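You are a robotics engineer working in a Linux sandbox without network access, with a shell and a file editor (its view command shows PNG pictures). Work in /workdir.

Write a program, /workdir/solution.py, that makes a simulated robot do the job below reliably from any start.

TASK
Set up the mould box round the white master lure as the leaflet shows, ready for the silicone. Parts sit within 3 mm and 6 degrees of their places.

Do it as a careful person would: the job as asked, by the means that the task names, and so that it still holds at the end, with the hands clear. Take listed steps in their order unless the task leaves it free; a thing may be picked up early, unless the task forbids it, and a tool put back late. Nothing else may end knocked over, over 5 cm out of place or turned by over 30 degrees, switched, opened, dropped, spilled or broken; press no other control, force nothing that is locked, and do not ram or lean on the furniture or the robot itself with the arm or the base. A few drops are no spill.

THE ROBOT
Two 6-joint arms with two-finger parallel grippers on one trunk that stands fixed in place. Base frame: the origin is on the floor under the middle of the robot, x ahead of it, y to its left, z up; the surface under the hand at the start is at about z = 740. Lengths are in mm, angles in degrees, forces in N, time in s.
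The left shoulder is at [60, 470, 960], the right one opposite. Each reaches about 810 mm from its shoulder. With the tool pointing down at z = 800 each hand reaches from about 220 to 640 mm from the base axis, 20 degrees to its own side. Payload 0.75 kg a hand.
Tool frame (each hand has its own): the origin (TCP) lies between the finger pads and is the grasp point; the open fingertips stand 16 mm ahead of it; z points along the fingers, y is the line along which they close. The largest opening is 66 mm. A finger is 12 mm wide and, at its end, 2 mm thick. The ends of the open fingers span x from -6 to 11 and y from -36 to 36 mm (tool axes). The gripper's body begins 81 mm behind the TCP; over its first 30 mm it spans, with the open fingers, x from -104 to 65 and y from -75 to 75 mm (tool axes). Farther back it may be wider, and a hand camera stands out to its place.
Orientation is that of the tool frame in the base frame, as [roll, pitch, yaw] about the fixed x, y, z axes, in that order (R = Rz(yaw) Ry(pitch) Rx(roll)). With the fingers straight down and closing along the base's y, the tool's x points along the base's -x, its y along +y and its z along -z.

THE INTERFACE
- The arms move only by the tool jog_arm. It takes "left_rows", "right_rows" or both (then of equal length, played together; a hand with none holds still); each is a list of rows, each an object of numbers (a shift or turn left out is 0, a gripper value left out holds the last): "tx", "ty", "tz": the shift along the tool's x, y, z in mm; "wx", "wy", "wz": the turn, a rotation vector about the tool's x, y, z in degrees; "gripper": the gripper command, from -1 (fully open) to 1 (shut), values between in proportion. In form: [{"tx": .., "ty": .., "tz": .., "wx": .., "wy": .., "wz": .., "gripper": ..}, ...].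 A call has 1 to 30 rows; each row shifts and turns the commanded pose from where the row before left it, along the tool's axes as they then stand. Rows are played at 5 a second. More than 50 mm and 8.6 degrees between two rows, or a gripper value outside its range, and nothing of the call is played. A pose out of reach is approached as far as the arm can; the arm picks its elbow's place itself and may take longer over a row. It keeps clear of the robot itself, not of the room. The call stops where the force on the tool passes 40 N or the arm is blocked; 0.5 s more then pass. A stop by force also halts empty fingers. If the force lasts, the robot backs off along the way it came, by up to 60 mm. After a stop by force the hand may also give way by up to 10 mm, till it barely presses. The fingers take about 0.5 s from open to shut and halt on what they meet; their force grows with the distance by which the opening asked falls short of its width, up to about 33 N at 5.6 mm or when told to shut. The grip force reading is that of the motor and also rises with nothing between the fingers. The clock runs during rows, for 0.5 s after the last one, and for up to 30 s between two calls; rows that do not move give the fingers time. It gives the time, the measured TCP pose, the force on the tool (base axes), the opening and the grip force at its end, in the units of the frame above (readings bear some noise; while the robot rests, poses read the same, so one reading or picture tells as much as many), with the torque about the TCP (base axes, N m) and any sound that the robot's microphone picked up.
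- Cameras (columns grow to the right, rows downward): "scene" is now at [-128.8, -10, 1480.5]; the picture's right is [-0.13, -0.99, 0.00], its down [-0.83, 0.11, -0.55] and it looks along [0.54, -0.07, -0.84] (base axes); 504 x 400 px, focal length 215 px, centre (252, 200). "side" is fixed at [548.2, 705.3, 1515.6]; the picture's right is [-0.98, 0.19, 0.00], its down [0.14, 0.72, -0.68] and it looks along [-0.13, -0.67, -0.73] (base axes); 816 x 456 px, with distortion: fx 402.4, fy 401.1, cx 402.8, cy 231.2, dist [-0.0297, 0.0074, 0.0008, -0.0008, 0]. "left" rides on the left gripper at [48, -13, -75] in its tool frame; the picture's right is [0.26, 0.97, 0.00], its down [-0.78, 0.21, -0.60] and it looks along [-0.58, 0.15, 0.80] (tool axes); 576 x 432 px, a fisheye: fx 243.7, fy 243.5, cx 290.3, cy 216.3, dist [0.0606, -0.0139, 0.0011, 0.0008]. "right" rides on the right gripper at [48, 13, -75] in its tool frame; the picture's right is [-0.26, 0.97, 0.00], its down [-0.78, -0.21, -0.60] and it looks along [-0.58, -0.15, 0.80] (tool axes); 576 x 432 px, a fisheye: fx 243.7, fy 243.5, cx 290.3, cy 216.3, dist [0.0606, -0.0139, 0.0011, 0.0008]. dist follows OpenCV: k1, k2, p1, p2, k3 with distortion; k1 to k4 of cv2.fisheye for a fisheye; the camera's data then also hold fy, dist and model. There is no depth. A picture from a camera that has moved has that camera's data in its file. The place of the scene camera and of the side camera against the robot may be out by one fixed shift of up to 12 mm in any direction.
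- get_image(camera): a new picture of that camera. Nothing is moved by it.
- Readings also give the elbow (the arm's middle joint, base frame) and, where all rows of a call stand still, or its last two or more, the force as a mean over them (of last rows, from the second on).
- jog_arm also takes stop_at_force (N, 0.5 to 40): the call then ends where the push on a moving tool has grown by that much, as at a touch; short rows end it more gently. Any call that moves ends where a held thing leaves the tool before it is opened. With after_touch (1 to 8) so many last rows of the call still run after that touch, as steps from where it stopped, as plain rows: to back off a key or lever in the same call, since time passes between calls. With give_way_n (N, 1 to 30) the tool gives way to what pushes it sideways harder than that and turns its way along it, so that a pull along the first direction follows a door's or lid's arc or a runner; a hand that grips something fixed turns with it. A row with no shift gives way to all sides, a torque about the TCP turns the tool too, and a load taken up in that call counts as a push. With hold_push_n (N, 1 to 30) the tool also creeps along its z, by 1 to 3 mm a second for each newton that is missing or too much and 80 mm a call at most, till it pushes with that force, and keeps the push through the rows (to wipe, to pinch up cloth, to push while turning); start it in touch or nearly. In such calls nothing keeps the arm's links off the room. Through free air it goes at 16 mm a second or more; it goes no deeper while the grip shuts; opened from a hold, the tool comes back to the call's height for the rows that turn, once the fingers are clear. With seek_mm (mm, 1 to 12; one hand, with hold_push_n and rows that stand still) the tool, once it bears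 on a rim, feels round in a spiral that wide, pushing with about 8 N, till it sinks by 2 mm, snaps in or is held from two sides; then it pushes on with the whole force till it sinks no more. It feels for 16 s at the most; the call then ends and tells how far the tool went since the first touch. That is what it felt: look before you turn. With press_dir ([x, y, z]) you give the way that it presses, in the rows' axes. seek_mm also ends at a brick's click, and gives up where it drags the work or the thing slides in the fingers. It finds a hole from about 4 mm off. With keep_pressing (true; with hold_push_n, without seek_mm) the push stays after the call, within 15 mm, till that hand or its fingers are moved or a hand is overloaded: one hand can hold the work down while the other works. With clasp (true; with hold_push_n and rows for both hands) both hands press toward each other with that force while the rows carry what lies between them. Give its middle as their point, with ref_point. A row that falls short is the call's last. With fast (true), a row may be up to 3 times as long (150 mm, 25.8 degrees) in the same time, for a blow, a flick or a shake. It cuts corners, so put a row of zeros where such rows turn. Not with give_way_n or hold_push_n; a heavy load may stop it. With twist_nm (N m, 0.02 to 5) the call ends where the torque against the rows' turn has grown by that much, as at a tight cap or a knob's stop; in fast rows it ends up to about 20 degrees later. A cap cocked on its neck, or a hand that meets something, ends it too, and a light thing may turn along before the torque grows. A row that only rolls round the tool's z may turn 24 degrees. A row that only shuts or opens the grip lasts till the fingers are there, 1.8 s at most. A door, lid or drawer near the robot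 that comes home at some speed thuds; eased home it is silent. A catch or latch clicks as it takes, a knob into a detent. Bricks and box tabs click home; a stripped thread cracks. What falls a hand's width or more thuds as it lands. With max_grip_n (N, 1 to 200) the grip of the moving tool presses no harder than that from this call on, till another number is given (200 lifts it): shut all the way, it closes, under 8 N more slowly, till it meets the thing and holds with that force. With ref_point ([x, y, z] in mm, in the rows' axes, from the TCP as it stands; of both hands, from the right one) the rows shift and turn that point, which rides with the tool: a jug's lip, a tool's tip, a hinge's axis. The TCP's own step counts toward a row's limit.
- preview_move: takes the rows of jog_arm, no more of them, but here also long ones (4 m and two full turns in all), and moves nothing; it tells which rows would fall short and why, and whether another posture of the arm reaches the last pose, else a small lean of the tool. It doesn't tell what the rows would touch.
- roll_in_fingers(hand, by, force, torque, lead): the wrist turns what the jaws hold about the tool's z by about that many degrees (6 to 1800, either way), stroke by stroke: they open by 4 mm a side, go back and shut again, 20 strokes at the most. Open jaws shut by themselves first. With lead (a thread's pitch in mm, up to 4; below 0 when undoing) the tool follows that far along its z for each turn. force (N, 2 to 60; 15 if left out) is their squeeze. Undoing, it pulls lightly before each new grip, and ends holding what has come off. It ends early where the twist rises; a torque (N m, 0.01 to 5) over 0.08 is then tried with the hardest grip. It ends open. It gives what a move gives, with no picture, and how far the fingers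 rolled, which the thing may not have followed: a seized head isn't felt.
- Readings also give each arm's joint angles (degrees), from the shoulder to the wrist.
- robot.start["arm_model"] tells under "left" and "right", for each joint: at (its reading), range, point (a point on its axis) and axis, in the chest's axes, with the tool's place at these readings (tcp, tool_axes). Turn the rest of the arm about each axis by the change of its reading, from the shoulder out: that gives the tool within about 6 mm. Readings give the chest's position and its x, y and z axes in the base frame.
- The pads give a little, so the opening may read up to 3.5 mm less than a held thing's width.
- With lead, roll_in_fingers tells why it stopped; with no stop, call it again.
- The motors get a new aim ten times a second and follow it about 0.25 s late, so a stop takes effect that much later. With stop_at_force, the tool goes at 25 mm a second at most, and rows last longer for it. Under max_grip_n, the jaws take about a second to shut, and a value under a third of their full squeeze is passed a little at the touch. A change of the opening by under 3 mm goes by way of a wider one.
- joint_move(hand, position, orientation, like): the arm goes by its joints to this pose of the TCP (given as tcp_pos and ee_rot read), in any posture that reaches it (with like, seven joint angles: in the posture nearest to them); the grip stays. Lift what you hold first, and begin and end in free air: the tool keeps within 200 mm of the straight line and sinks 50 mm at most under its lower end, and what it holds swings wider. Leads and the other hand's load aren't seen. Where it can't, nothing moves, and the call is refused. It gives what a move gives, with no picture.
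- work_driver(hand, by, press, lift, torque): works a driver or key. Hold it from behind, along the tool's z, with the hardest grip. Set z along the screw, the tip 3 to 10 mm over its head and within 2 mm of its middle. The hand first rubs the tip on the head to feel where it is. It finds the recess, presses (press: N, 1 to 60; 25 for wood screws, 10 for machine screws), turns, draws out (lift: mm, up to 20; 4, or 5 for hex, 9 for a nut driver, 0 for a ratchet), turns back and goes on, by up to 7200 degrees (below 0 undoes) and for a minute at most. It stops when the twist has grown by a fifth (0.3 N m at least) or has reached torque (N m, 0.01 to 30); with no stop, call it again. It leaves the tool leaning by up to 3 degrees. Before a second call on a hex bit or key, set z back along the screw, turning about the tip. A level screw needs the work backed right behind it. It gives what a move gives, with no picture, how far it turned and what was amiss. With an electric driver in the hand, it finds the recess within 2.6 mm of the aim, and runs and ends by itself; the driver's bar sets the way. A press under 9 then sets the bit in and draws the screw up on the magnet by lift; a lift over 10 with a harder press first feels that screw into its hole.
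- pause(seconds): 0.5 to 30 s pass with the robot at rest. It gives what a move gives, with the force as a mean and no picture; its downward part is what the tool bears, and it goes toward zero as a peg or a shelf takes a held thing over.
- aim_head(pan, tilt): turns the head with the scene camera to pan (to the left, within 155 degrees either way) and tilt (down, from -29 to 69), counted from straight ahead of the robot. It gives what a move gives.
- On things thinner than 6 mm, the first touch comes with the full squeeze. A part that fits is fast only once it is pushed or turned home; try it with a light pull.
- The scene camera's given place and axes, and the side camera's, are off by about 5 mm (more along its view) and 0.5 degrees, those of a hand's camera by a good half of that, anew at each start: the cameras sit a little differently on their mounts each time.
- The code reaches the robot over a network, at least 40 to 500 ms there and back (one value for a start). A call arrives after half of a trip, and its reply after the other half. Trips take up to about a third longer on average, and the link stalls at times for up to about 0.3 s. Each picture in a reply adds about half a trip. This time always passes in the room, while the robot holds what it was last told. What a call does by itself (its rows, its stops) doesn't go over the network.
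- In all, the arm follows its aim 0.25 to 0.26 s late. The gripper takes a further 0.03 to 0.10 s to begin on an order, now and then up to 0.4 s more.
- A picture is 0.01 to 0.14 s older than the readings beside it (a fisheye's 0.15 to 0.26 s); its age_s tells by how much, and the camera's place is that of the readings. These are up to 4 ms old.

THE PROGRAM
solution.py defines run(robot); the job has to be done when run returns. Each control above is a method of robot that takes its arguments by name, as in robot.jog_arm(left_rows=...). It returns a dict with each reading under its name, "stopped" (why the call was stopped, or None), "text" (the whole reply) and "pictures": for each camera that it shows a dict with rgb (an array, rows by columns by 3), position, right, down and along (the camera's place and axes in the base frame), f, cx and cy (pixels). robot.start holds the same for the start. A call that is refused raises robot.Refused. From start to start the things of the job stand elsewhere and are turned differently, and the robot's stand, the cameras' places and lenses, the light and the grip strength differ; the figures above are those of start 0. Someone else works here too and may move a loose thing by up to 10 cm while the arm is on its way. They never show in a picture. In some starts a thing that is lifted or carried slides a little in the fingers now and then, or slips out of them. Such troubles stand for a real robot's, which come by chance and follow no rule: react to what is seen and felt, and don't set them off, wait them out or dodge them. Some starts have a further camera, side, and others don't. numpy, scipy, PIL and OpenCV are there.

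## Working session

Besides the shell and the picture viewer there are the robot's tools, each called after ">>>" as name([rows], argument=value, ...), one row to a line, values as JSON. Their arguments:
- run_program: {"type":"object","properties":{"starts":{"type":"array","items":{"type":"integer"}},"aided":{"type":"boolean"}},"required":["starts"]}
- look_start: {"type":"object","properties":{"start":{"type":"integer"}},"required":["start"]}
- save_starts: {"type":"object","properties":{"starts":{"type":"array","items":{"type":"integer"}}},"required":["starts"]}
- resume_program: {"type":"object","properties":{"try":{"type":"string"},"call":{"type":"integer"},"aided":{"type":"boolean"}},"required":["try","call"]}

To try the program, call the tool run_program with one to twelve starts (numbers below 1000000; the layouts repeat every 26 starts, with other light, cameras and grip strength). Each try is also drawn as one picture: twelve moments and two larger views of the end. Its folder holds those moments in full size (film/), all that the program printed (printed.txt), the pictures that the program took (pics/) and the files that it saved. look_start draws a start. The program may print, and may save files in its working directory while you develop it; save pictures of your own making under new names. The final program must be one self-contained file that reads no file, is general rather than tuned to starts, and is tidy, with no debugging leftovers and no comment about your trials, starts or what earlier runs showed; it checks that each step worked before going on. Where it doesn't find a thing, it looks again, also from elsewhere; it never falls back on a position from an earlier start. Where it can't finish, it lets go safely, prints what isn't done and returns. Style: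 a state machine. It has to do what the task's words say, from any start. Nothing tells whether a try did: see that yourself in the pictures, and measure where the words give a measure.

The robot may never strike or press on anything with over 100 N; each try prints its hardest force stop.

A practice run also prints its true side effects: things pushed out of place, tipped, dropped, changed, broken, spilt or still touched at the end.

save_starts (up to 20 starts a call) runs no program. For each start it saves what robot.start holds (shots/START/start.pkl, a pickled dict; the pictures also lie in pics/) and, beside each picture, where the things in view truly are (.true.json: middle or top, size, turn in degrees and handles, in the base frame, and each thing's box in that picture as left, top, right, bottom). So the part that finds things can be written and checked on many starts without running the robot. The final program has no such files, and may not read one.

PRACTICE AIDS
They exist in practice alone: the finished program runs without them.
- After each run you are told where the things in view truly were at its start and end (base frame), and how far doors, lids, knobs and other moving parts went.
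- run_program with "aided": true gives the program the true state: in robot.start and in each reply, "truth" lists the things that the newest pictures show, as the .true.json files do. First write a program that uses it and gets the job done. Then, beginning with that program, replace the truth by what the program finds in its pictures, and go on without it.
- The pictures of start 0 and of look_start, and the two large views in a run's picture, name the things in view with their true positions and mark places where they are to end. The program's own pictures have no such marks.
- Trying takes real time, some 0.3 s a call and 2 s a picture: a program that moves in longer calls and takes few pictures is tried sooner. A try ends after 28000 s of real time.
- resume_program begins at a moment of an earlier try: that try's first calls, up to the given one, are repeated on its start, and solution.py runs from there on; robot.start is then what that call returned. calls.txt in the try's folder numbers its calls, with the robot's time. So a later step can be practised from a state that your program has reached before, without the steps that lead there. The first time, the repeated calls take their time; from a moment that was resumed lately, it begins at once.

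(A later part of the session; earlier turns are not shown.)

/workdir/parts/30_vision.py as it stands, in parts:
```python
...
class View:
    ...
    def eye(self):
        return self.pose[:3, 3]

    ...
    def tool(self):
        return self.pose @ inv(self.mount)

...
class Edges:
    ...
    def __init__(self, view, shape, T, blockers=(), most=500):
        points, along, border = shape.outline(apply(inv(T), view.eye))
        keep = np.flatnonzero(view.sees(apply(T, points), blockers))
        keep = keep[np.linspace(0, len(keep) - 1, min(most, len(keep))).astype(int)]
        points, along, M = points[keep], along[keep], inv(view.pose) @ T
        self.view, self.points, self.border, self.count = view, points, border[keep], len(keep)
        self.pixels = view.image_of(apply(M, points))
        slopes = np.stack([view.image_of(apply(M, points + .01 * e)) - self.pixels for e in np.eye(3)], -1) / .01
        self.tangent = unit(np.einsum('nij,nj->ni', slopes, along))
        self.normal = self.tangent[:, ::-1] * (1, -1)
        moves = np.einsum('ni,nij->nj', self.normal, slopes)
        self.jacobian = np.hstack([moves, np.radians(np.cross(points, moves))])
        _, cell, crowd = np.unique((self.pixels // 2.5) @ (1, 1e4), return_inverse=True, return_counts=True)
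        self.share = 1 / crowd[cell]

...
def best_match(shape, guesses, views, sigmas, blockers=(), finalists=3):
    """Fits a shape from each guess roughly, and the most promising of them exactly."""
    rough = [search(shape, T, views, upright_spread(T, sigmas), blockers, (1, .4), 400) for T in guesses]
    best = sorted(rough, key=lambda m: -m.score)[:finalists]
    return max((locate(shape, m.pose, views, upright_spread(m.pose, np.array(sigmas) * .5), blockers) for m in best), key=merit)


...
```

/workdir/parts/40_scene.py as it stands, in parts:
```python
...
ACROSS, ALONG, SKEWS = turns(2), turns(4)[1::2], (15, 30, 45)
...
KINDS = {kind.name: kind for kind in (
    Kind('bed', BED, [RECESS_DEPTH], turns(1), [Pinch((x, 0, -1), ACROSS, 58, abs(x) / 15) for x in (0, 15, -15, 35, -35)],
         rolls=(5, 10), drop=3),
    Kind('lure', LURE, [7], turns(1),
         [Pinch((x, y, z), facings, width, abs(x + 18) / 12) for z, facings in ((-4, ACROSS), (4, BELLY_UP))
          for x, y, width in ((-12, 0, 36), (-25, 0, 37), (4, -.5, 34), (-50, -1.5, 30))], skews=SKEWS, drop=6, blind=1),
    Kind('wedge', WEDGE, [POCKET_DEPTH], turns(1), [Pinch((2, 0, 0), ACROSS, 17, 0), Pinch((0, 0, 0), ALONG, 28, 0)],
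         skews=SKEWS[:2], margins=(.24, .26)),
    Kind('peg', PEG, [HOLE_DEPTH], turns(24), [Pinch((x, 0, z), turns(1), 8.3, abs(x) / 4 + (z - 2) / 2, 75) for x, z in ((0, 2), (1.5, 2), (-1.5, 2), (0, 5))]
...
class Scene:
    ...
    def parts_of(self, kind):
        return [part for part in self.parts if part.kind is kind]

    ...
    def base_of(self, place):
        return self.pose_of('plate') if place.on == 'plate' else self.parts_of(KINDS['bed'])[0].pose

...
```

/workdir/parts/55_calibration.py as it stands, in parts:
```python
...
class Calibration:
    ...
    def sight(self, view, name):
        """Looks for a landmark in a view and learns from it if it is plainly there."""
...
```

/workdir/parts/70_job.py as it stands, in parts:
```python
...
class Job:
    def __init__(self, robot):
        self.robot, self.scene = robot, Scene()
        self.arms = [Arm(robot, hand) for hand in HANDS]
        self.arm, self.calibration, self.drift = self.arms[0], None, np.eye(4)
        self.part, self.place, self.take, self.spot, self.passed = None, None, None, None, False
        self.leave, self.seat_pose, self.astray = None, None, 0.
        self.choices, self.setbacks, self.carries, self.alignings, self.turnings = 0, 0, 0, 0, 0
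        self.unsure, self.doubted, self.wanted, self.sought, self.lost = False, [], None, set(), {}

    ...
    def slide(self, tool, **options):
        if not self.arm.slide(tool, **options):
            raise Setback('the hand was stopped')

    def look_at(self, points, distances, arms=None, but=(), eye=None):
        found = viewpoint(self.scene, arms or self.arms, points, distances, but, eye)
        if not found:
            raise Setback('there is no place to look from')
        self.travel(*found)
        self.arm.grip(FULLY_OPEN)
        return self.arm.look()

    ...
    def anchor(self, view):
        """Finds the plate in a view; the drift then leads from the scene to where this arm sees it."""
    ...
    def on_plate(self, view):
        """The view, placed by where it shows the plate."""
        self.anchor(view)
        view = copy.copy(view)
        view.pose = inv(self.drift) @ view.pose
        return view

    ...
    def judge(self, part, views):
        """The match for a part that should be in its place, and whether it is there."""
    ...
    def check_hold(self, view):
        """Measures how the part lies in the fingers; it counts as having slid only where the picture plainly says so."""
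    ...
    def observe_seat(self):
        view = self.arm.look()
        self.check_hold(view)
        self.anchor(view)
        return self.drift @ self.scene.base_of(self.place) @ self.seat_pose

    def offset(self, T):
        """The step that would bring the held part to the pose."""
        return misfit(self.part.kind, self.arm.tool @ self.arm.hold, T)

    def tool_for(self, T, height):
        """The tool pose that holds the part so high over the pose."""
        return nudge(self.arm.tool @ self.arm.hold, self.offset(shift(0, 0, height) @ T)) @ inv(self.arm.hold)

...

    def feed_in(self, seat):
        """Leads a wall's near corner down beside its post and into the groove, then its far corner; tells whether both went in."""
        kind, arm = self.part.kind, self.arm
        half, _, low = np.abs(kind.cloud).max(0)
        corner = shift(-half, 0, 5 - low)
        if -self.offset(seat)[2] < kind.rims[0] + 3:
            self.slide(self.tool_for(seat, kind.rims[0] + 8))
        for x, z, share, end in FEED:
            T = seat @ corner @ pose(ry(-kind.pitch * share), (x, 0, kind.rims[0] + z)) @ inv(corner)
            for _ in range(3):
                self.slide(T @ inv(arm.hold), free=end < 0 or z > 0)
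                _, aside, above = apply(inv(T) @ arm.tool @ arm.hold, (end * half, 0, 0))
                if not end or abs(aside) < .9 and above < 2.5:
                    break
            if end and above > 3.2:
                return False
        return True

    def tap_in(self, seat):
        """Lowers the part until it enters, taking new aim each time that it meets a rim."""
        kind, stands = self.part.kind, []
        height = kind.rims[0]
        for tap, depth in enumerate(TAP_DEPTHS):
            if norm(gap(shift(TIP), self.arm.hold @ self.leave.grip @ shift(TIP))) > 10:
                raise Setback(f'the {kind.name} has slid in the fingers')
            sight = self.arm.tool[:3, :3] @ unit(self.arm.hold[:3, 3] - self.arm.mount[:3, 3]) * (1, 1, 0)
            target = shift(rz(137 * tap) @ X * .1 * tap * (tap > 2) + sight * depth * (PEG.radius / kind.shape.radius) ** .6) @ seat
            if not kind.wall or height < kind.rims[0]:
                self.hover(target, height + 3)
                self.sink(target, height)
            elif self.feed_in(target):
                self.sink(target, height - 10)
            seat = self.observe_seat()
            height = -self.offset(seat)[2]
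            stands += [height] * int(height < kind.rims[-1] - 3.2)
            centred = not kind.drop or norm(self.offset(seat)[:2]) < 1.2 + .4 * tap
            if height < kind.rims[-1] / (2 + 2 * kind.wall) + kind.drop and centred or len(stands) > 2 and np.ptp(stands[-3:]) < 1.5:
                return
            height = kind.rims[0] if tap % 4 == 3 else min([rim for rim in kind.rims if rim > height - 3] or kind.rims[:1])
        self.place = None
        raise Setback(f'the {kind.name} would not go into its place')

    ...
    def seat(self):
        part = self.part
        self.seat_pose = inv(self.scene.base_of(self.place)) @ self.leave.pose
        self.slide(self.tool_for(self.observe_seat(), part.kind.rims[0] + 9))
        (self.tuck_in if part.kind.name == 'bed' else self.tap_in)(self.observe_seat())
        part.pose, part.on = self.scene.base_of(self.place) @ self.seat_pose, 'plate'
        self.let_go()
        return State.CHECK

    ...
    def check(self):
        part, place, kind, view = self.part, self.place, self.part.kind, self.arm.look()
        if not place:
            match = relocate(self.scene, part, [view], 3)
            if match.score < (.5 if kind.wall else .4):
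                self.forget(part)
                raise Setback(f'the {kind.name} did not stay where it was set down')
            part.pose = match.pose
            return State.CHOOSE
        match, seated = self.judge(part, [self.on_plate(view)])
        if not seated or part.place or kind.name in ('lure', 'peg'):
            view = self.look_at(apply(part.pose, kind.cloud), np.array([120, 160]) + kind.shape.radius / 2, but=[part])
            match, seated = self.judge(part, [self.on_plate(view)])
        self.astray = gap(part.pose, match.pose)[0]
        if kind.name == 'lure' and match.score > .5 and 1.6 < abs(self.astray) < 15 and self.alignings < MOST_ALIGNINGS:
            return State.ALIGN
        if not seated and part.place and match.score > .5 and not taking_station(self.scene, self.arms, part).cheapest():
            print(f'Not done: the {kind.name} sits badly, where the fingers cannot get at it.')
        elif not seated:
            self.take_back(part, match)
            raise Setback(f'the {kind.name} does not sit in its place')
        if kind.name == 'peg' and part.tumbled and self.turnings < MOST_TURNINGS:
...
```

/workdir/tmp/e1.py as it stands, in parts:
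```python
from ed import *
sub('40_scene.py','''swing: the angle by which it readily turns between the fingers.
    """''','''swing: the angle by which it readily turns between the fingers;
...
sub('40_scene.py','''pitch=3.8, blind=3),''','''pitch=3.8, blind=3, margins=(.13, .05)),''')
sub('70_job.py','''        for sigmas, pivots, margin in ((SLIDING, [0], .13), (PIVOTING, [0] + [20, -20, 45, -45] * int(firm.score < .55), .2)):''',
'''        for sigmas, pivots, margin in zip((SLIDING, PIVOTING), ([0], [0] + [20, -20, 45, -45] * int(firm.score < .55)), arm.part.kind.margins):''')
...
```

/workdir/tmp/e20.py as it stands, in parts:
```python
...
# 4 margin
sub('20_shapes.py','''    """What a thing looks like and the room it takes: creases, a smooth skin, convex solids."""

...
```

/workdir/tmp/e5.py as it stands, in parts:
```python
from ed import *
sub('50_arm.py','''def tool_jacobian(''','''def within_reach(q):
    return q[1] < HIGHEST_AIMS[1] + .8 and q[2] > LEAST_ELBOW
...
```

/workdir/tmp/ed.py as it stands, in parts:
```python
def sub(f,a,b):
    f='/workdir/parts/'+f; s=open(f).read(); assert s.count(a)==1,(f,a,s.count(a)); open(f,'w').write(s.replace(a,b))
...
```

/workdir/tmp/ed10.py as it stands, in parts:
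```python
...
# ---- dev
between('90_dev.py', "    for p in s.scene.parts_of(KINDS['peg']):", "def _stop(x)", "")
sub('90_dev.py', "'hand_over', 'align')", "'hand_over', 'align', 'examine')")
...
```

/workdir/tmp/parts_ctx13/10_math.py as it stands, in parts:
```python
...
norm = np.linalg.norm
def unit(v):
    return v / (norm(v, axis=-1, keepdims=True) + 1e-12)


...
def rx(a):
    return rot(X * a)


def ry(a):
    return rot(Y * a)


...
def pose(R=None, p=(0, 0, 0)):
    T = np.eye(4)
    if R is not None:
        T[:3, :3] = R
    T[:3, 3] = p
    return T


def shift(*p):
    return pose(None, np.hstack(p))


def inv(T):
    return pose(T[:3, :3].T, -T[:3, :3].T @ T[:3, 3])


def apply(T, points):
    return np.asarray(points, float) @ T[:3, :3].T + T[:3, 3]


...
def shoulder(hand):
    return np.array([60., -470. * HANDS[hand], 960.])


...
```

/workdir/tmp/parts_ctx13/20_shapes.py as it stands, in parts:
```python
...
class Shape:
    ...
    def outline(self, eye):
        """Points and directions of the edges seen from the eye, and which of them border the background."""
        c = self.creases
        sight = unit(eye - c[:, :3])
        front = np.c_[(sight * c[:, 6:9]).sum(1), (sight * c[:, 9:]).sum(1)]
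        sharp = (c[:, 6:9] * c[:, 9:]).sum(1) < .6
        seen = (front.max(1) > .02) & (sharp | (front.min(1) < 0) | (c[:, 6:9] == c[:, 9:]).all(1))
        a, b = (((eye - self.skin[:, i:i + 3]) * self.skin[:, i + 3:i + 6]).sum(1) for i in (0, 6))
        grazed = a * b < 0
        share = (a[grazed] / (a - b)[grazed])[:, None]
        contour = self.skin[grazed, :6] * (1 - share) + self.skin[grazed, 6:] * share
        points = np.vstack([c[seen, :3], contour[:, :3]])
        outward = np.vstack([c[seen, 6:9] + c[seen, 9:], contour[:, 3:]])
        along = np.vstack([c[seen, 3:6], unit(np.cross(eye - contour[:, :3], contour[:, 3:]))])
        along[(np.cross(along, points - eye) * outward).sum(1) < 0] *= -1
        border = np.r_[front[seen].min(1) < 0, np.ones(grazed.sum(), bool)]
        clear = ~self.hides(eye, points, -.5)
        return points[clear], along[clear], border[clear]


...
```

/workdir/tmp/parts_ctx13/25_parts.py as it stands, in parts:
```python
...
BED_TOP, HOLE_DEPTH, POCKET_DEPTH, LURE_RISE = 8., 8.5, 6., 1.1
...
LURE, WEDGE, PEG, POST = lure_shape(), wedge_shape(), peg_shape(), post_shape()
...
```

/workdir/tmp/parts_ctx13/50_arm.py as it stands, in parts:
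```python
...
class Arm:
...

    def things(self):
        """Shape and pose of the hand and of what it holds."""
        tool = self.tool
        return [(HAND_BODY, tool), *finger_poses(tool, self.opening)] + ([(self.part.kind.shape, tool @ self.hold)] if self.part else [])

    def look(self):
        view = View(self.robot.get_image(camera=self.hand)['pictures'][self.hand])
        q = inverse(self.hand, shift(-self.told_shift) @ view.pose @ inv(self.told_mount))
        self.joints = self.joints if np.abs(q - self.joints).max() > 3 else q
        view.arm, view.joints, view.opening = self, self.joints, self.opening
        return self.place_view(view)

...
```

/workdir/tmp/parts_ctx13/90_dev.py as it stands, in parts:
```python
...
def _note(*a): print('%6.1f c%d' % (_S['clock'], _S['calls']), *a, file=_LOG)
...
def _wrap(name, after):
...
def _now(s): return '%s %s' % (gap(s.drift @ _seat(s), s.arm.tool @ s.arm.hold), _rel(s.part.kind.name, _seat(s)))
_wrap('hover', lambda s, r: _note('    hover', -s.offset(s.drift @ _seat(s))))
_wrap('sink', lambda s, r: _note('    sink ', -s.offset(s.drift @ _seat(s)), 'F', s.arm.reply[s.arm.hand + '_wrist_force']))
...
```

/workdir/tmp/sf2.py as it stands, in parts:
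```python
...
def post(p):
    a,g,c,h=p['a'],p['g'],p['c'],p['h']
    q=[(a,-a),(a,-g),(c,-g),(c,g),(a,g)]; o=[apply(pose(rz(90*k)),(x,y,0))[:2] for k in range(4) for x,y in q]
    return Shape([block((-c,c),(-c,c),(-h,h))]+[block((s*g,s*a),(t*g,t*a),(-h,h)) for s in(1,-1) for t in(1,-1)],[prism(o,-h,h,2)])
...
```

```bash
cd /workdir; cp -r parts tmp/parts_ctx14; cd tmp; cat > e141.py <<'EOF'
from ed import *
sub('20_shapes.py','"""Points and directions of the edges seen from the eye, and which of them border the background."""','"""Points and directions of the edges seen from the eye."""')
sub('20_shapes.py','''        border = np.r_[front[seen].min(1) < 0, np.ones(grazed.sum(), bool)]
''','')
sub('20_shapes.py','return points[clear], along[clear], border[clear]','return points[clear], along[clear]')
sub('30_vision.py','points, along, border = shape.outline','points, along = shape.outline')
sub('30_vision.py','self.view, self.points, self.border, self.count = view, points, border[keep], len(keep)','self.view, self.points, self.count = view, points, len(keep)')
sub('40_scene.py','skews=SKEWS[:2], margins=(.24, .26))','skews=SKEWS[:2], drop=.5, margins=(.24, .26))')
sub('70_job.py','self.leave, self.seat_pose, self.astray = None, None, 0.','self.leave, self.seat_pose, self.range, self.astray = None, None, None, 0.')
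sub('70_job.py','''        view = self.arm.look()
        self.check_hold(view)
        self.anchor(view)
        return self.drift''','''        arm, view = self.arm, self.arm.look()
        self.check_hold(view)
        if self.range:
            arm.hold, arm.gripped = (shift(unit(arm.sight(T)) * self.range - arm.sight(T)) @ T for T in (arm.hold, arm.gripped))
        self.anchor(view)
        return self.drift''')
sub('50_arm.py','''    def things(self):
        """Shape and pose of the hand''','''    def sight(self, hold):
        """The line from the camera to a held part, in the tool's axes."""
        return hold[:3, 3] - self.mount[:3, 3]

    def things(self):
        """Shape and pose of the hand''')
sub('70_job.py','unit(self.arm.hold[:3, 3] - self.arm.mount[:3, 3]) * (1, 1, 0)','unit(self.arm.sight(self.arm.hold)) * (1, 1, 0)')
sub('70_job.py','''    def feed_in(self, seat):''','''    def sound(self, seat):
        """Stands the wedge on the bed beside its pocket, which tells how far it truly is from the camera."""
        arm = self.arm
        beside = seat @ shift(0, 10 * np.sign(apply(inv(seat), shoulder(arm.hand))[1]), POCKET_DEPTH)
        for height in (8, -8):
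            self.slide(self.tool_for(beside, height), free=height > 0)
        miss = np.clip(-self.offset(self.observe_seat())[2] - POCKET_DEPTH, -7, 7)
        self.range = norm(arm.sight(arm.hold)) + miss / max(-arm.tool[2, :3] @ unit(arm.sight(arm.hold)), .4)
        self.slide(shift(0, 0, 7) @ arm.tool)

    def feed_in(self, seat):''')
sub('70_job.py','''        self.seat_pose = inv(self.scene.base_of(self.place)) @ self.leave.pose
        self.slide(self.tool_for(self.observe_seat(), part.kind.rims[0] + 9))
''','''        self.seat_pose, self.range = inv(self.scene.base_of(self.place)) @ self.leave.pose, None
        self.slide(self.tool_for(self.observe_seat(), part.kind.rims[0] + 9))
        if part.kind.name == 'wedge' and not any(post.place for post in self.scene.parts_of(KINDS['post'])):
            self.sound(self.observe_seat())
''')
sub('70_job.py','''        match, seated = self.judge(part, [self.on_plate(view)])
        if not seated or part.place or kind.name in ('lure', 'peg'):
            view = self.look_at(apply(part.pose, kind.cloud), np.array([120, 160]) + kind.shape.radius / 2, but=[part])
            match, seated = self.judge(part, [self.on_plate(view)])
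''','''        views = [self.on_plate(view)]
        match, seated = self.judge(part, views)
        if not seated or part.place or place.on == 'bed':
            view = self.look_at(apply(part.pose, kind.cloud), np.array([120, 160]) + kind.shape.radius / 2, but=[part])
            views = views * (kind.name == 'wedge') + [self.on_plate(view)]
            match, seated = self.judge(part, views)
        if not seated and kind.name == 'wedge':
            cocked = [shift(0, 0, 3) @ part.pose @ pose(rx(roll) @ ry(pitch)) for roll in range(-30, 31, 15) for pitch in (-15, 0, 15)]
            match = max(match, best_match(WEDGE, cocked, views, (2.5, 2.5, 1.5, 5, 5, 4), self.scene.things([part]), 5), key=merit)
''')
sub('90_dev.py',"_wrap('hover',","_wrap('sound', lambda s, r: _note('    sound range %.1f was %.1f' % (s.range, norm(s.arm.sight(s.arm.hold)))))\n_wrap('hover',")
EOF
python3 e141.py; cd ..; ./build.sh "limit=2600"; cat tmp/w5.py; grep -h "judge wedge" runs/02[0-3]*/log.txt | cut -c1-150 | head -70
```

```text
2490 solution.py
from ev import *
import glob,os,re
for r in sorted(glob.glob('/workdir/runs/02[0-3]_start*')):
    run=os.path.basename(r); ns=[int(m.group(1)) for l in open(r+'/log.txt') for m in [re.search(r'CHECK wedge CHOOSE p(\d+)',l)] if m]
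    if not ns: continue
    ev=events(run); V=views_of(ev); n=ns[-1]
    later=[k for k in V if k>n and any(e[0]=='match' and e[1]==k and e[2]=='wedge' for e in ev)]
    v=mkview(V[n]); ms=[e for e in ev if e[0]=='match' and e[1]==n and e[2]=='wedge']; e=ms[-1]
    T=v.pose@inv(e[7])@e[3]; M=v.pose@inv(e[7])@e[4]
    bed=T@inv(pose(np.eye(3),(83.9, 0, BED_TOP - POCKET_DEPTH + 9.5))); bl=[(BED,bed)]
    g=[shift(0,0,3)@T@step(np.r_[0,0,0,a,b,0]) for a in (-30,-15,0,15,30) for b in (-15,0,15)]
    m=best_match(WEDGE,g,[v],(2.5,2.5,1.5,5,5,4),bl,5)
    print(run,n,'old %.2f'%e[5],gap(T,M).round(1),'new %+.2f'%(m.score-e[5]),gap(T,m.pose).round(1))
 378.8 c181   judge wedge True 0.69/93 [-0.8 -0.5  0.1  0.3 -0.2  0.1] [1.0 0.1] 0.96/233 TRUE [ 0.7 -0.3  0.5] t0
 429.6 c209   judge wedge True 0.68/93 [-0.0  0.0  0.1  0.1  0.3  0.1] [0.1 0.2] 0.95/256 TRUE [0.8 0.5 0.5] t0
 280.3 c142   judge wedge True 0.65/90 [-0.1 -0.1  0.2 -0.4 -0.2 -0.9] [0.4 0.3] 0.86/500 TRUE [ 0.2 -0.4  0.5] t0
 478.7 c209   judge wedge True 0.65/91 [ 0.1 -0.3  0.9 -0.2  0.3 -0.0] [0.4 0.9] 0.83/444 TRUE [1.4 0.5 0.5] t0
 407.5 c183   judge wedge True 0.79/90 [0.3 0.2 0.2 0.2 1.1 0.1] [0.3 0.4] 0.81/425 TRUE [-0.0  0.0  0.5] t0
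 267.7 c142   judge wedge True 0.75/93 [-0.5 -0.0  0.2 -0.1  0.3 -0.2] [0.6 0.2] 0.96/249 TRUE [-0.6 -0.6  0.5] t0
 274.7 c139   judge wedge True 0.74/91 [ 0.7  0.5  0.1 -0.2  0.1 -0.2] [0.9 0.2] 0.90/486 TRUE [0.5 0.8 0.5] t0
 317.5 c175   judge wedge True 0.62/110 [-0.4 -0.8  0.4  0.2 -0.2 -0.3] [0.9 0.5] 0.88/467 TRUE [0.0 0.3 0.5] t0
 312.8 c162   judge wedge True 0.54/78 [-0.7 -0.2  0.3 -0.1 -0.2 -0.9] [1.0 0.4] 0.82/474 TRUE [0.7 0.7 0.5] t0
 322.4 c158   judge wedge True 0.68/89 [ 0.4  0.2  0.1 -0.0 -0.1 -0.0] [0.5 0.1] 0.88/437 TRUE [0.7 0.7 0.5] t0
 418.3 c179   judge wedge True 0.64/90 [ 0.3  0.2  0.3  0.1  0.5 -0.8] [0.5 0.4] 0.88/393 TRUE [ 0.3 -0.6  0.5] t0
 336.4 c142   judge wedge True 0.77/110 [ 0.1 -0.5  0.3  0.7 -0.2 -0.4] [0.6 0.5] 0.97/313 TRUE [ 1.4 -0.6  0.5] t0
 356.5 c175   judge wedge True 0.62/111 [-0.1  0.3  0.0 -0.5  0.1 -0.2] [0.3 0.1] 0.85/446 TRUE [-0.0  0.5  0.5] t0
 370.4 c184   judge wedge True 0.63/104 [ 0.3 -0.0 -0.0  0.1 -0.3 -0.2] [0.4 0.0] 0.92/446 TRUE [ 1.6 -0.1  0.5] t0
 454.2 c228   judge wedge False 0.33/90 [-0.7  1.4 -0.2 -0.0 -0.4 -0.2] [ 1.6 -0.1] 0.85/489 TRUE [0.1 0.8 0.5] t0
 460.3 c231   judge wedge True 0.73/91 [ 0.1  0.6  0.5 -0.2  0.3  0.6] [0.7 0.6] 0.85/474 TRUE [0.1 0.8 0.5] t0
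 388.9 c177   judge wedge True 0.62/112 [-0.0 -0.3  0.3  0.3  0.2  0.5] [0.4 0.4] 0.89/409 TRUE [1.1 0.4 0.5] t0
 550.2 c267   judge wedge True 0.75/104 [ 0.8 -0.6  0.1  0.0  0.5  0.5] [1.0 0.3] 0.82/379 TRUE [ 0.4 -0.2  0.5] t0
 360.6 c192   judge wedge True 0.61/93 [ 0.2 -0.1  0.0  0.1  0.0  0.3] [0.3 0.1] 0.96/259 TRUE [0.4 1.1 0.5] t0
 297.6 c143   judge wedge False 0.55/92 [-1.8 -4.1  1.3  0.3 -0.0  0.7] [4.6 1.4] 0.81/500 TRUE [-0.6 -3.4  2.5] t36
 303.3 c146   judge wedge False 0.62/94 [-1.4  5.0 -0.3  0.2  1.5  0.4] [5.4 0.1] 0.92/481 TRUE [-0.6 -3.4  2.5] t36
 678.3 c290   judge wedge True 0.62/94 [-0.2  0.1  0.2  0.0 -0.0  0.1] [0.3 0.3] 0.96/252 TRUE [0.4 0.6 0.5] t0
 319.2 c170   judge wedge True 0.66/112 [-0.6  0.2  0.2 -0.2  0.3  0.3] [0.7 0.3] 0.89/434 TRUE [-2.3 -0.2  0.5] t0
 633.9 c337   judge wedge False 0.38/93 [-4.5 -0.7 -0.5  0.1 -0.4 -0.4] [ 4.6 -0.4] 0.95/456 TRUE [-1.3 -0.2  0.5] t0
 633.9 c338   judge wedge True 0.00/0 [-0.0 -0.0 -0.0 -0.0 -0.0 -0.0] [ 0.0 -0.0] 0.93/471 TRUE [-1.3 -0.2  0.5] t0
 644.2 c341   judge wedge True 0.67/104 [-0.5  0.1 -0.1 -0.5 -1.1  0.1] [0.4 0.2] 0.94/497 TRUE [-1.3 -0.2  0.5] t0
 379.2 c190   judge wedge True 0.59/94 [-0.2 -0.1  0.3 -0.0  0.4 -0.0] [0.2 0.4] 0.95/235 TRUE [0.7 0.7 0.5] t0
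 310.6 c163   judge wedge True 0.80/110 [-0.4 -0.4  0.2  1.0 -0.0  0.3] [0.6 0.4] 0.92/294 TRUE [-0.1 -0.6  0.5] t0
 299.1 c161   judge wedge True 0.67/93 [ 0.1  0.2  0.1  0.1 -0.1 -0.1] [0.3 0.1] 0.91/251 TRUE [0.6 0.4 0.5] t0
 584.3 c217   judge wedge True 0.56/110 [-0.9 -0.8  0.4 -0.1  0.2 -0.5] [1.3 0.4] 0.96/498 TRUE [-0.3 -0.3  0.5] t0
 804.3 c422   judge wedge True 0.60/110 [ 0.6  0.1  0.3  0.6  0.2 -0.3] [0.7 0.5] 0.77/440 TRUE [0.3 0.4 0.5] t0
 304.8 c149   judge wedge True 0.68/109 [ 0.0 -0.3  0.0  0.2 -0.3  0.5] [0.4 0.1] 0.89/364 TRUE [ 0.4 -0.2  0.5] t0
 308.0 c153   judge wedge True 0.70/93 [-0.9  1.5  0.2 -0.2 -0.1 -0.2] [1.7 0.3] 0.97/254 TRUE [-0.1 -0.9  2.5] t13
 395.2 c178   judge wedge True 0.67/93 [ 0.2 -0.2  0.1  0.0 -0.0  0.2] [0.3 0.2] 0.98/259 TRUE [0.7 0.5 0.5] t0
 363.4 c157   judge wedge True 0.55/111 [ 0.3  0.2 -0.1  0.4 -0.0 -0.0] [0.4 0.0] 0.83/463 TRUE [1.1 1.3 0.5] t0
 409.8 c196   judge wedge False 0.54/91 [ 4.1 -2.6  1.3  1.0  1.4 -0.0] [4.7 1.7] 0.85/460 TRUE [-0.3 -0.4  2.5] t14
 414.4 c199   judge wedge False 0.60/113 [ 3.6 -2.5  0.8  0.6  1.0 -0.6] [4.4 1.1] 0.86/500 TRUE [-0.3 -0.4  2.5] t14
 824.0 c342   judge wedge True 0.60/93 [-0.3  0.1  0.1 -0.2  0.1 -0.2] [0.3 0.2] 0.95/246 TRUE [-0.3  0.6  0.5] t0
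 299.5 c137   judge wedge True 0.91/110 [ 1.1  0.5  0.4 -0.0  0.0  0.1] [1.2 0.5] 0.82/393 TRUE [-0.4 -0.4  0.5] t0
```

```bash
cd /workdir; f=$(grep -l "308.0 c153   judge wedge" runs/02*/log.txt); echo $f; awk '/CHOOSE wedge/{f=1} /CHOOSE post/{f=0} f' $f | cut -c1-200 | head -30; grep -n "wedge" $f | tail -5 | cut -c1-200; ls $(dirname $f); cat tmp/ev.py
```

```text
runs/023_start117/log.txt
 255.3 c118 CHOOSE wedge [501.7 160.6 758.7] -> [83.9  0.0] l tilt-10 o33[2 0 0]   cpu 90
 265.4 c122 APPROACH GRASP p37 0.72/105 [501.9 160.2 758.5] [500.0, 163.0, 759.0]
 275.2 c131 GRASP p39 hold [ 0.9 -0.5  2.9  0.2  0.3 -0.9] 0.63/99 0.67,0.80, o17.4 F 20.0
 283.1 c134   obs p40 [ 2.6 -2.4 46.7 -0.9 -0.3 -0.3] 0.97/247 hold [ 1.0 -0.5  2.5  0.2  0.7 -0.4] 0.55/99 0.56,0.56, o17.4 TRUE [ 1.9 -2.9 47.5] t2
 285.1 c136   obs p41 [ 1.4  0.5 15.6  0.1 -0.6 -0.2] 0.98/214 hold [ 1.1 -0.4  2.6  0.3  0.4 -0.4] 0.54/99 0.55,0.58,0.57,0.65,0.52,0.60, o17.4 TRUE [ 0.9  0.1 16.5] t1
 288.3 c137     hover [ 0.7 -0.3 10.7 -0.0  0.1  0.4]
 289.2 c138     sink  [ 1.1 -1.2  5.0 -0.3 -0.2  0.0] F [3.0, -3.6, 7.0]
 289.2 c139   obs p42 [ 1.4 -0.2  4.5 -0.1  0.1  0.3] 0.98/195 hold [ 0.6 -0.4  2.9  0.0  0.1 -0.7] 0.59/79 0.57,0.80, o17.1 TRUE [ 0.9 -0.9  6.5] t2
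 295.3 c142     hover [ 1.5  0.6  9.4 -0.1 -0.2  0.1]
 296.2 c143     sink  [ 1.0  0.3  4.3 -0.1 -0.1 -0.1] F [-4.9, 5.7, 3.4]
 296.2 c144   obs p43 [ 1.3  0.5  4.6 -0.2 -0.1 -0.1] 0.98/197 hold [ 0.6 -0.4  2.7  0.0  0.2 -0.5] 0.59/79 0.63,0.79, o17.1 TRUE [0.9 0.1 6.5] t2
 302.2 c147     hover [ 0.4 -1.7 13.3 -0.2 -0.3 -0.2]
 304.2 c149     sink  [ 1.0 -0.4  0.3 -0.1 -0.0 -0.0] F [-3.7, 3.7, 4.4]
 304.2 c150   obs p44 [-0.2  0.2  2.3 -0.1 -0.9 -0.5] 0.91/172 hold [ 0.4  0.2  1.7 -0.0  0.5 -0.0] 0.65/74 0.70,0.76, o17.1 TRUE [-0.1 -0.9  3.5] t11
 308.0 c153   judge wedge True 0.70/93 [-0.9  1.5  0.2 -0.2 -0.1 -0.2] [1.7 0.3] 0.97/254 TRUE [-0.1 -0.9  2.5] t13
 308.0 c153 CHECK wedge CHOOSE p45 0.70/93 TRUE [-0.1 -0.9  2.5] t13
 308.0 c153 CHOOSE peg [628.9 -37.8 750.5] -> [-79.0 -19.0] r tilt40 o24[0 0 2] SPOT [347.2  22.5 750.5]  cpu 104
 326.6 c156 APPROACH GRASP p46 0.85/42 [627.1 -39.5 750.2] [626.0, -35.0, 750.0]
 336.1 c165 GRASP p48 hold [ 2.1 -0.0 -0.4 -0.0  0.1  0.0] 0.87/35 0.91,0.97, o7.8 F 19.9
 340.9 c166 CARRY SET_DOWN r tilt40 o18[2 0 3] [347.2  22.5 750.5] 
 340.9 c167     look p49 hold [ 2.4  0.1 -0.3  0.2  0.6 -0.2] 0.69/35 0.74,0.77, o7.8
 348.1 c172 SET_DOWN CHECK p49
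 348.1 c173 CHECK peg CHOOSE p50 0.97/43 TRUE [-1.1 -1.3 -0.1] t0
 348.1 c173 CHOOSE peg [ 607.4 -127.7  750.2] -> [-79.0 -19.0] r tilt20 o24[0 0 2]   cpu 109
 358.6 c176 APPROACH GRASP p51 0.84/48 [ 607.3 -128.6  750.3] [607.0, -124.0, 750.0]
 368.2 c185 GRASP p53 hold [-1.9  0.0 -1.5 -0.1 -0.2  0.0] 0.67/24 0.75,1.00, o7.8 F 20.0
 371.9 c187   obs p54 [ 1.5  0.9 42.5 -0.1 -1.4 -0.0] 0.84/317 hold [-3.7 -0.3  1.3  0.0 -0.9  0.0] 0.64/24 0.97,0.87, SLID o7.8 TRUE [-0.6  1.3 45.0] t0
 373.8 c189   obs p55 [-1.4  0.3 18.2  0.2  0.5 -0.0] 0.87/257 hold [-3.5 -0.3  1.4  0.0 -0.5  0.0] 0.97/23 0.97,0.98, o7.8 TRUE [-3.6  1.3 21.0] t1
 377.8 c191     hover [ 0.0 -0.3 11.6  0.0 -0.1 -0.0]
 379.7 c193     sink  [ 1.8 -0.3 -0.4  0.1 -0.4 -0.0] F [3.4, 2.8, 4.5]
8:  95.8 c42    short wall [ 445 -304  777] t0; short wall [ 447 -414  777] t0; long wall [ 511 -358  777] t0; long wall [ 576 -357  777] t0; bed [315 -92 747] t0; lure [736 345 749] t2; wedge [502 16
41: 255.3 c118 CHOOSE wedge [501.7 160.6 758.7] -> [83.9  0.0] l tilt-10 o33[2 0 0]   cpu 90
55: 308.0 c153   judge wedge True 0.70/93 [-0.9  1.5  0.2 -0.2 -0.1 -0.2] [1.7 0.3] 0.97/254 TRUE [-0.1 -0.9  2.5] t13
56: 308.0 c153 CHECK wedge CHOOSE p45 0.70/93 TRUE [-0.1 -0.9  2.5] t13
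calls.txt
ev.pkl
film
film.png
log.txt
pics
printed.txt
solution.py
"""usage: ev.py RUN p1 p2 ... [z=zoom r=radius]  -> tmp/a.png : logged views with the fits drawn"""
import sys; sys.path.insert(0,'/workdir/tmp')
from lib import *
class FakeArm:
    def __init__(s,hand,mount,tint): s.hand,s.mount,s.tint=hand,mount,tint
    def place_view(s,v): return v
SH={n:k.shape for n,k in KINDS.items()}|LANDMARKS|{'room':ROOM,'leaflet':LEAFLET,'assembly':PLATE}
def events(run): return pickle.load(open(f'/workdir/runs/{run}/ev.pkl','rb'))
def mkview(e):
    _,n,hand,joints,opening,P,mount,tint,jpg,(f,c,d),truth=e
    v=View(dict(rgb=cv2.imdecode(jpg,1),f=f[0],fy=f[1],cx=c[0],cy=c[1],model='fisheye',dist=d,right=P[:3,0],down=P[:3,1],along=P[:3,2],position=P[:3,3]))
    v.arm,v.joints,v.opening,v.mount,v.n,v.truth=FakeArm(hand,mount,tint),joints,opening,mount,n,truth
    return v
def views_of(ev): return {e[1]:e for e in ev if e[0]=='view'}
def show(spec,out='/workdir/tmp/a.png',r=None,cols=3,plain=False,size=480):
    ims,labs=[],[]
    for run,ns in spec:
        ev=events(run); V=views_of(ev)
        for n in ns:
            if n not in V: continue
            v=mkview(V[n]); last={}
            for e in ev:
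                if e[0]=='match' and e[1]==n and e[2]: last[e[2]]=e
            items=[] if plain else [(SH[k],v.pose@inv(e[7])@e[4]) for k,e in last.items()]
            if r: ims.append(zoom(v,items,apply(v.tool,TIP),r,size))
            else:
                im=None
                for i,it in enumerate(items): im=draw(v,[it],1,im,[(255,0,255),(0,255,255),(0,255,0),(255,255,0)][i%4])
                ims.append(im if im is not None else draw(v,[],1))
            labs.append(f'{run} p{n} {v.arm.hand} '+' '.join('%s %.2f/%d'%(k,e[5],e[6]) for k,e in last.items()))
    sheet(ims,out,cols,labs)
if __name__=='__main__':
    spec,kw=[],{}
    for a in sys.argv[1:]:
        if '=' in a: k,x=a.split('='); kw[k]=eval(x)
        elif 'start' in a: spec.append((a,[]))
        else: spec[-1][1].append(int(a))
    show(spec,**kw)
```

```bash
cd /workdir; cat tmp/tr.py; python3 tmp/tr.py 023_start117 wedge 140 3000 2>&1 | head -30; cat runs/023_start117/printed.txt | tail -30 | cut -c1-1500
```

```text
"""tr.py RUN name from to : truth of a part in the true plate frame per picture"""
import pickle,sys,numpy as np
np.set_printoptions(suppress=True,precision=1)
ev=pickle.load(open('/workdir/runs/%s/ev.pkl'%sys.argv[1],'rb')); last=None
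for e in ev:
    if e[0]=='view' and int(sys.argv[3])<=e[1]<=int(sys.argv[4]):
        b=[t for t in e[-1] if t['name']=='mould plate']; s=''
        for t in e[-1]:
            if sys.argv[2] in t['name'] and b:
                a=np.radians(b[0]['yaw']); d=np.array(t['centre'])-b[0]['centre']
                s+=' %s rel %s yaw %d t%d;'%(t['centre'],np.array([d[0]*np.cos(a)+d[1]*np.sin(a),-d[0]*np.sin(a)+d[1]*np.cos(a),d[2]]),t['yaw']-b[0]['yaw'],t['tilt'])
        if s and s!=last: print('p%d'%e[1],s); last=s
p140  [460.0, 14.0, 780.0] rel [-84.    0.1  29. ] yaw 180 t0;
GRASP: the hand was stopped
GRASP: the hand was stopped
CHOOSE: no way was found to move the post
placed 15 clock 1246.6 real 2089 cpu 297 pics 200 MB 369
```

```bash
cd /workdir; python3 tmp/tr.py 023_start117 wedge 40 140 2>&1 | head -30; sed -n 57,200p runs/023_start117/log.txt | grep -v "obs p\|hover\|sink\|look p\|feed" | cut -c1-170 | head -50
```

```text
p40  [462.0, 11.0, 827.0] rel [-80.7   1.7  76. ] yaw 184 t2;
p41  [461.0, 14.0, 796.0] rel [-83.9   1.1  45. ] yaw 184 t1;
p42  [461.0, 13.0, 786.0] rel [-82.9   1.   35. ] yaw 184 t2;
p43  [461.0, 14.0, 786.0] rel [-83.9   1.1  35. ] yaw 184 t2;
p44  [460.0, 13.0, 783.0] rel [-83.  -0.  32.] yaw 181 t11;
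p45  [460.0, 13.0, 782.0] rel [-83.  -0.  31.] yaw 181 t13;
p56  [460.0, 14.0, 782.0] rel [-84.    0.1  31. ] yaw 181 t13;
p64  [460.0, 15.0, 780.0] rel [-85.    0.3  29. ] yaw 180 t1;
p65  [460.0, 15.0, 780.0] rel [-85.    0.3  29. ] yaw 180 t0;
p115  [460.0, 14.0, 780.0] rel [-84.    0.1  29. ] yaw 180 t0;
 308.0 c153 CHOOSE peg [628.9 -37.8 750.5] -> [-79.0 -19.0] r tilt40 o24[0 0 2] SPOT [347.2  22.5 750.5]  cpu 104
 326.6 c156 APPROACH GRASP p46 0.85/42 [627.1 -39.5 750.2] [626.0, -35.0, 750.0]
 336.1 c165 GRASP p48 hold [ 2.1 -0.0 -0.4 -0.0  0.1  0.0] 0.87/35 0.91,0.97, o7.8 F 19.9
 340.9 c166 CARRY SET_DOWN r tilt40 o18[2 0 3] [347.2  22.5 750.5] 
 348.1 c172 SET_DOWN CHECK p49
 348.1 c173 CHECK peg CHOOSE p50 0.97/43 TRUE [-1.1 -1.3 -0.1] t0
 348.1 c173 CHOOSE peg [ 607.4 -127.7  750.2] -> [-79.0 -19.0] r tilt20 o24[0 0 2]   cpu 109
 358.6 c176 APPROACH GRASP p51 0.84/48 [ 607.3 -128.6  750.3] [607.0, -124.0, 750.0]
 368.2 c185 GRASP p53 hold [-1.9  0.0 -1.5 -0.1 -0.2  0.0] 0.67/24 0.75,1.00, o7.8 F 20.0
 383.9 c197   judge peg True 0.75/35 [-0.5 -0.0 -0.1  0.0  0.0 -0.0] [ 0.6 -0.1] 0.85/306 TRUE [-0.6  0.3  0.0] t0
 389.4 c200   judge peg True 0.66/36 [-0.1  0.3 -0.0 -0.0  0.1 -0.0] [ 0.4 -0.0] 0.82/473 TRUE [-0.6  0.3  0.0] t0
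 389.4 c200 CHECK peg CHOOSE p58 0.66/36 TRUE [-0.6  0.3  0.0] t0
 389.4 c200 CHOOSE peg [347.3 154.9 759.6] -> [ 66.2 -19.0] l tilt15 o24[0 0 2]   cpu 113
 401.7 c204 APPROACH GRASP p59 0.95/48 [348.2 153.3 759.5] [346.0, 157.0, 759.0]
 411.2 c213 GRASP p61 hold [-0.3 -0.2 -1.0 -0.0  0.6  0.0] 0.61/23 0.74,0.70, o7.8 F 19.9
 481.9 c268   judge peg True 0.61/37 [ 0.6  0.0  0.1  0.1 -0.0 -0.0] [0.6 0.1] 0.91/309 TRUE [-0.6  0.8  0.0] t0
 487.2 c271   judge peg True 0.78/31 [-0.1  0.1 -0.2 -0.1  0.1 -0.0] [ 0.2 -0.2] 0.85/390 TRUE [-0.6  0.8  0.0] t0
 487.2 c271 CHECK peg CHOOSE p75 0.78/31 TRUE [-0.6  0.8  0.0] t0
 487.2 c271 CHOOSE peg [453.1 282.7 759.6] -> [66.2 19.0] l tilt10 o24[0 0 2]   cpu 122
 491.7 c273 APPROACH GRASP p76 0.93/49 [453.0 282.3 759.4] [450.0, 285.0, 759.0]
 500.8 c282 GRASP p78 hold [-0.9 -0.0  0.0 -0.1 -0.3  0.0] 1.00/25 0.96,0.95, o7.8 F 20.1
 514.5 c293   judge peg True 0.86/37 [ 0.0  0.5 -0.0 -0.1 -0.0 -0.0] [ 0.5 -0.0] 0.81/323 TRUE [-1.0  0.5  0.0] t0
 519.6 c296   judge peg True 0.88/35 [-0.3  0.8 -0.4 -0.2  0.0 -0.0] [ 0.8 -0.4] 0.85/391 TRUE [-1.0  0.5  0.0] t0
 519.6 c296 CHECK peg CHOOSE p83 0.88/35 TRUE [-1.0  0.5  0.0] t0
 519.6 c296 CHOOSE peg [347.8  22.0 750.3] -> [-79.0  19.0] r tilt0 o24[0 0 2]   cpu 125
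 531.9 c300 APPROACH GRASP p84 0.85/48 [348.0  22.1 749.9] [346.0, 24.0, 750.0]
 540.0 c308 GRASP p86 hold [ 0.7  0.0  0.2 -0.3  0.7  0.0] 0.86/29 0.86,0.86, o7.8 F 20.0
 558.0 c320   judge peg True 0.70/37 [ 0.4  0.4  0.1 -0.1  0.0 -0.0] [0.5 0.1] 0.73/295 TRUE [0.9 1.0 0.0] t0
 563.6 c323   judge peg True 0.65/36 [-0.3 -0.0 -0.0 -0.0  0.0 -0.0] [ 0.3 -0.0] 0.86/437 TRUE [0.9 1.0 0.0] t0
 563.6 c323 CHECK peg CHOOSE p91 0.65/36 TRUE [0.9 1.0 0.0] t0
 563.6 c324   judge lure True 1.00/39 [-0.3  1.1 -0.0  0.2 -0.3 -0.2] [1.2 0.2] 0.86/438 TRUE [-0.3  1.8 -0.1] t2
 566.7 c326   judge lure True 1.00/75 [-0.3  1.2  0.0  0.2 -0.8 -0.3] [1.3 0.2] 0.90/488 TRUE [-0.3  1.8 -0.1] t2
 566.7 c326 CHECK lure CHOOSE p93 1.00/75 TRUE [-0.3  1.8 -0.1] t2
 576.6 c330 INSPECT CHOOSE p95
 576.6 c330 CHOOSE post [ 628.6 -188.1  749.7] -> [103.0 -32.0] r tilt35 o36[ 0  0 19]   cpu 133
 583.3 c332 APPROACH GRASP p96 0.71/157 [ 627.4 -188.2  749.4] [628.0, -183.0, 750.0]
 593.3 c340    ! jog_arm stopped in row 7 (right hand): the held thing left the tool; the commanded pose is now the measured one right joints allow a turn about the tool'
 593.3 c340 GRASP SETBACK the hand was stopped p97
 597.2 c343 RECOVER CHOOSE p97
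 618.5 c350 INSPECT CHOOSE p99
 638.5 c357 SEARCH CHOOSE p102
 638.5 c357 CHOOSE post [ 624.0 -190.7  750.0] -> [103.0 -32.0] r tilt35 o36[ 0  0 13]   cpu 141
 649.5 c359 APPROACH GRASP p103 0.69/157 [ 624.9 -190.7  749.8] [625.0, -186.0, 750.0]
 659.4 c368 GRASP p105 hold [ 0.7  0.1  0.1 -0.1  0.1 -0.5] 0.75/144 0.72,0.73, o19.1 F 19.9
 676.9 c380   judge post True 0.83/137 [-0.7 -0.3 -0.6  0.4 -0.8  0.1] [ 0.3 -0.4] 0.87/184 TRUE [-0.9  0.3 -0.2] t180
 676.9 c380 CHECK post CHOOSE p109 0.83/137 TRUE [-0.9  0.3 -0.2] t180
 676.9 c380 CHOOSE post [ 267.6 -421.1  771.2] -> [103.0  32.0] r tilt-15 o36[ 0  0 13]   cpu 144
 684.8 c383 APPROACH GRASP p110 0.79/172 [ 268.2 -420.6  771.0] [269.0, -419.0, 771.0]
 694.1 c392 GRASP p112 hold [ 0.6  0.1 -0.7 -0.6  0.0  0.2] 0.74/160 0.72,0.72, o19.4 F 20.3
 718.4 c407   judge post True 0.82/163 [-0.9 -0.2 -0.5  0.5  0.2 -0.2] [ 1.1 -0.4] 0.82/442 TRUE [-0.7 -0.9 -0.2] t0
```

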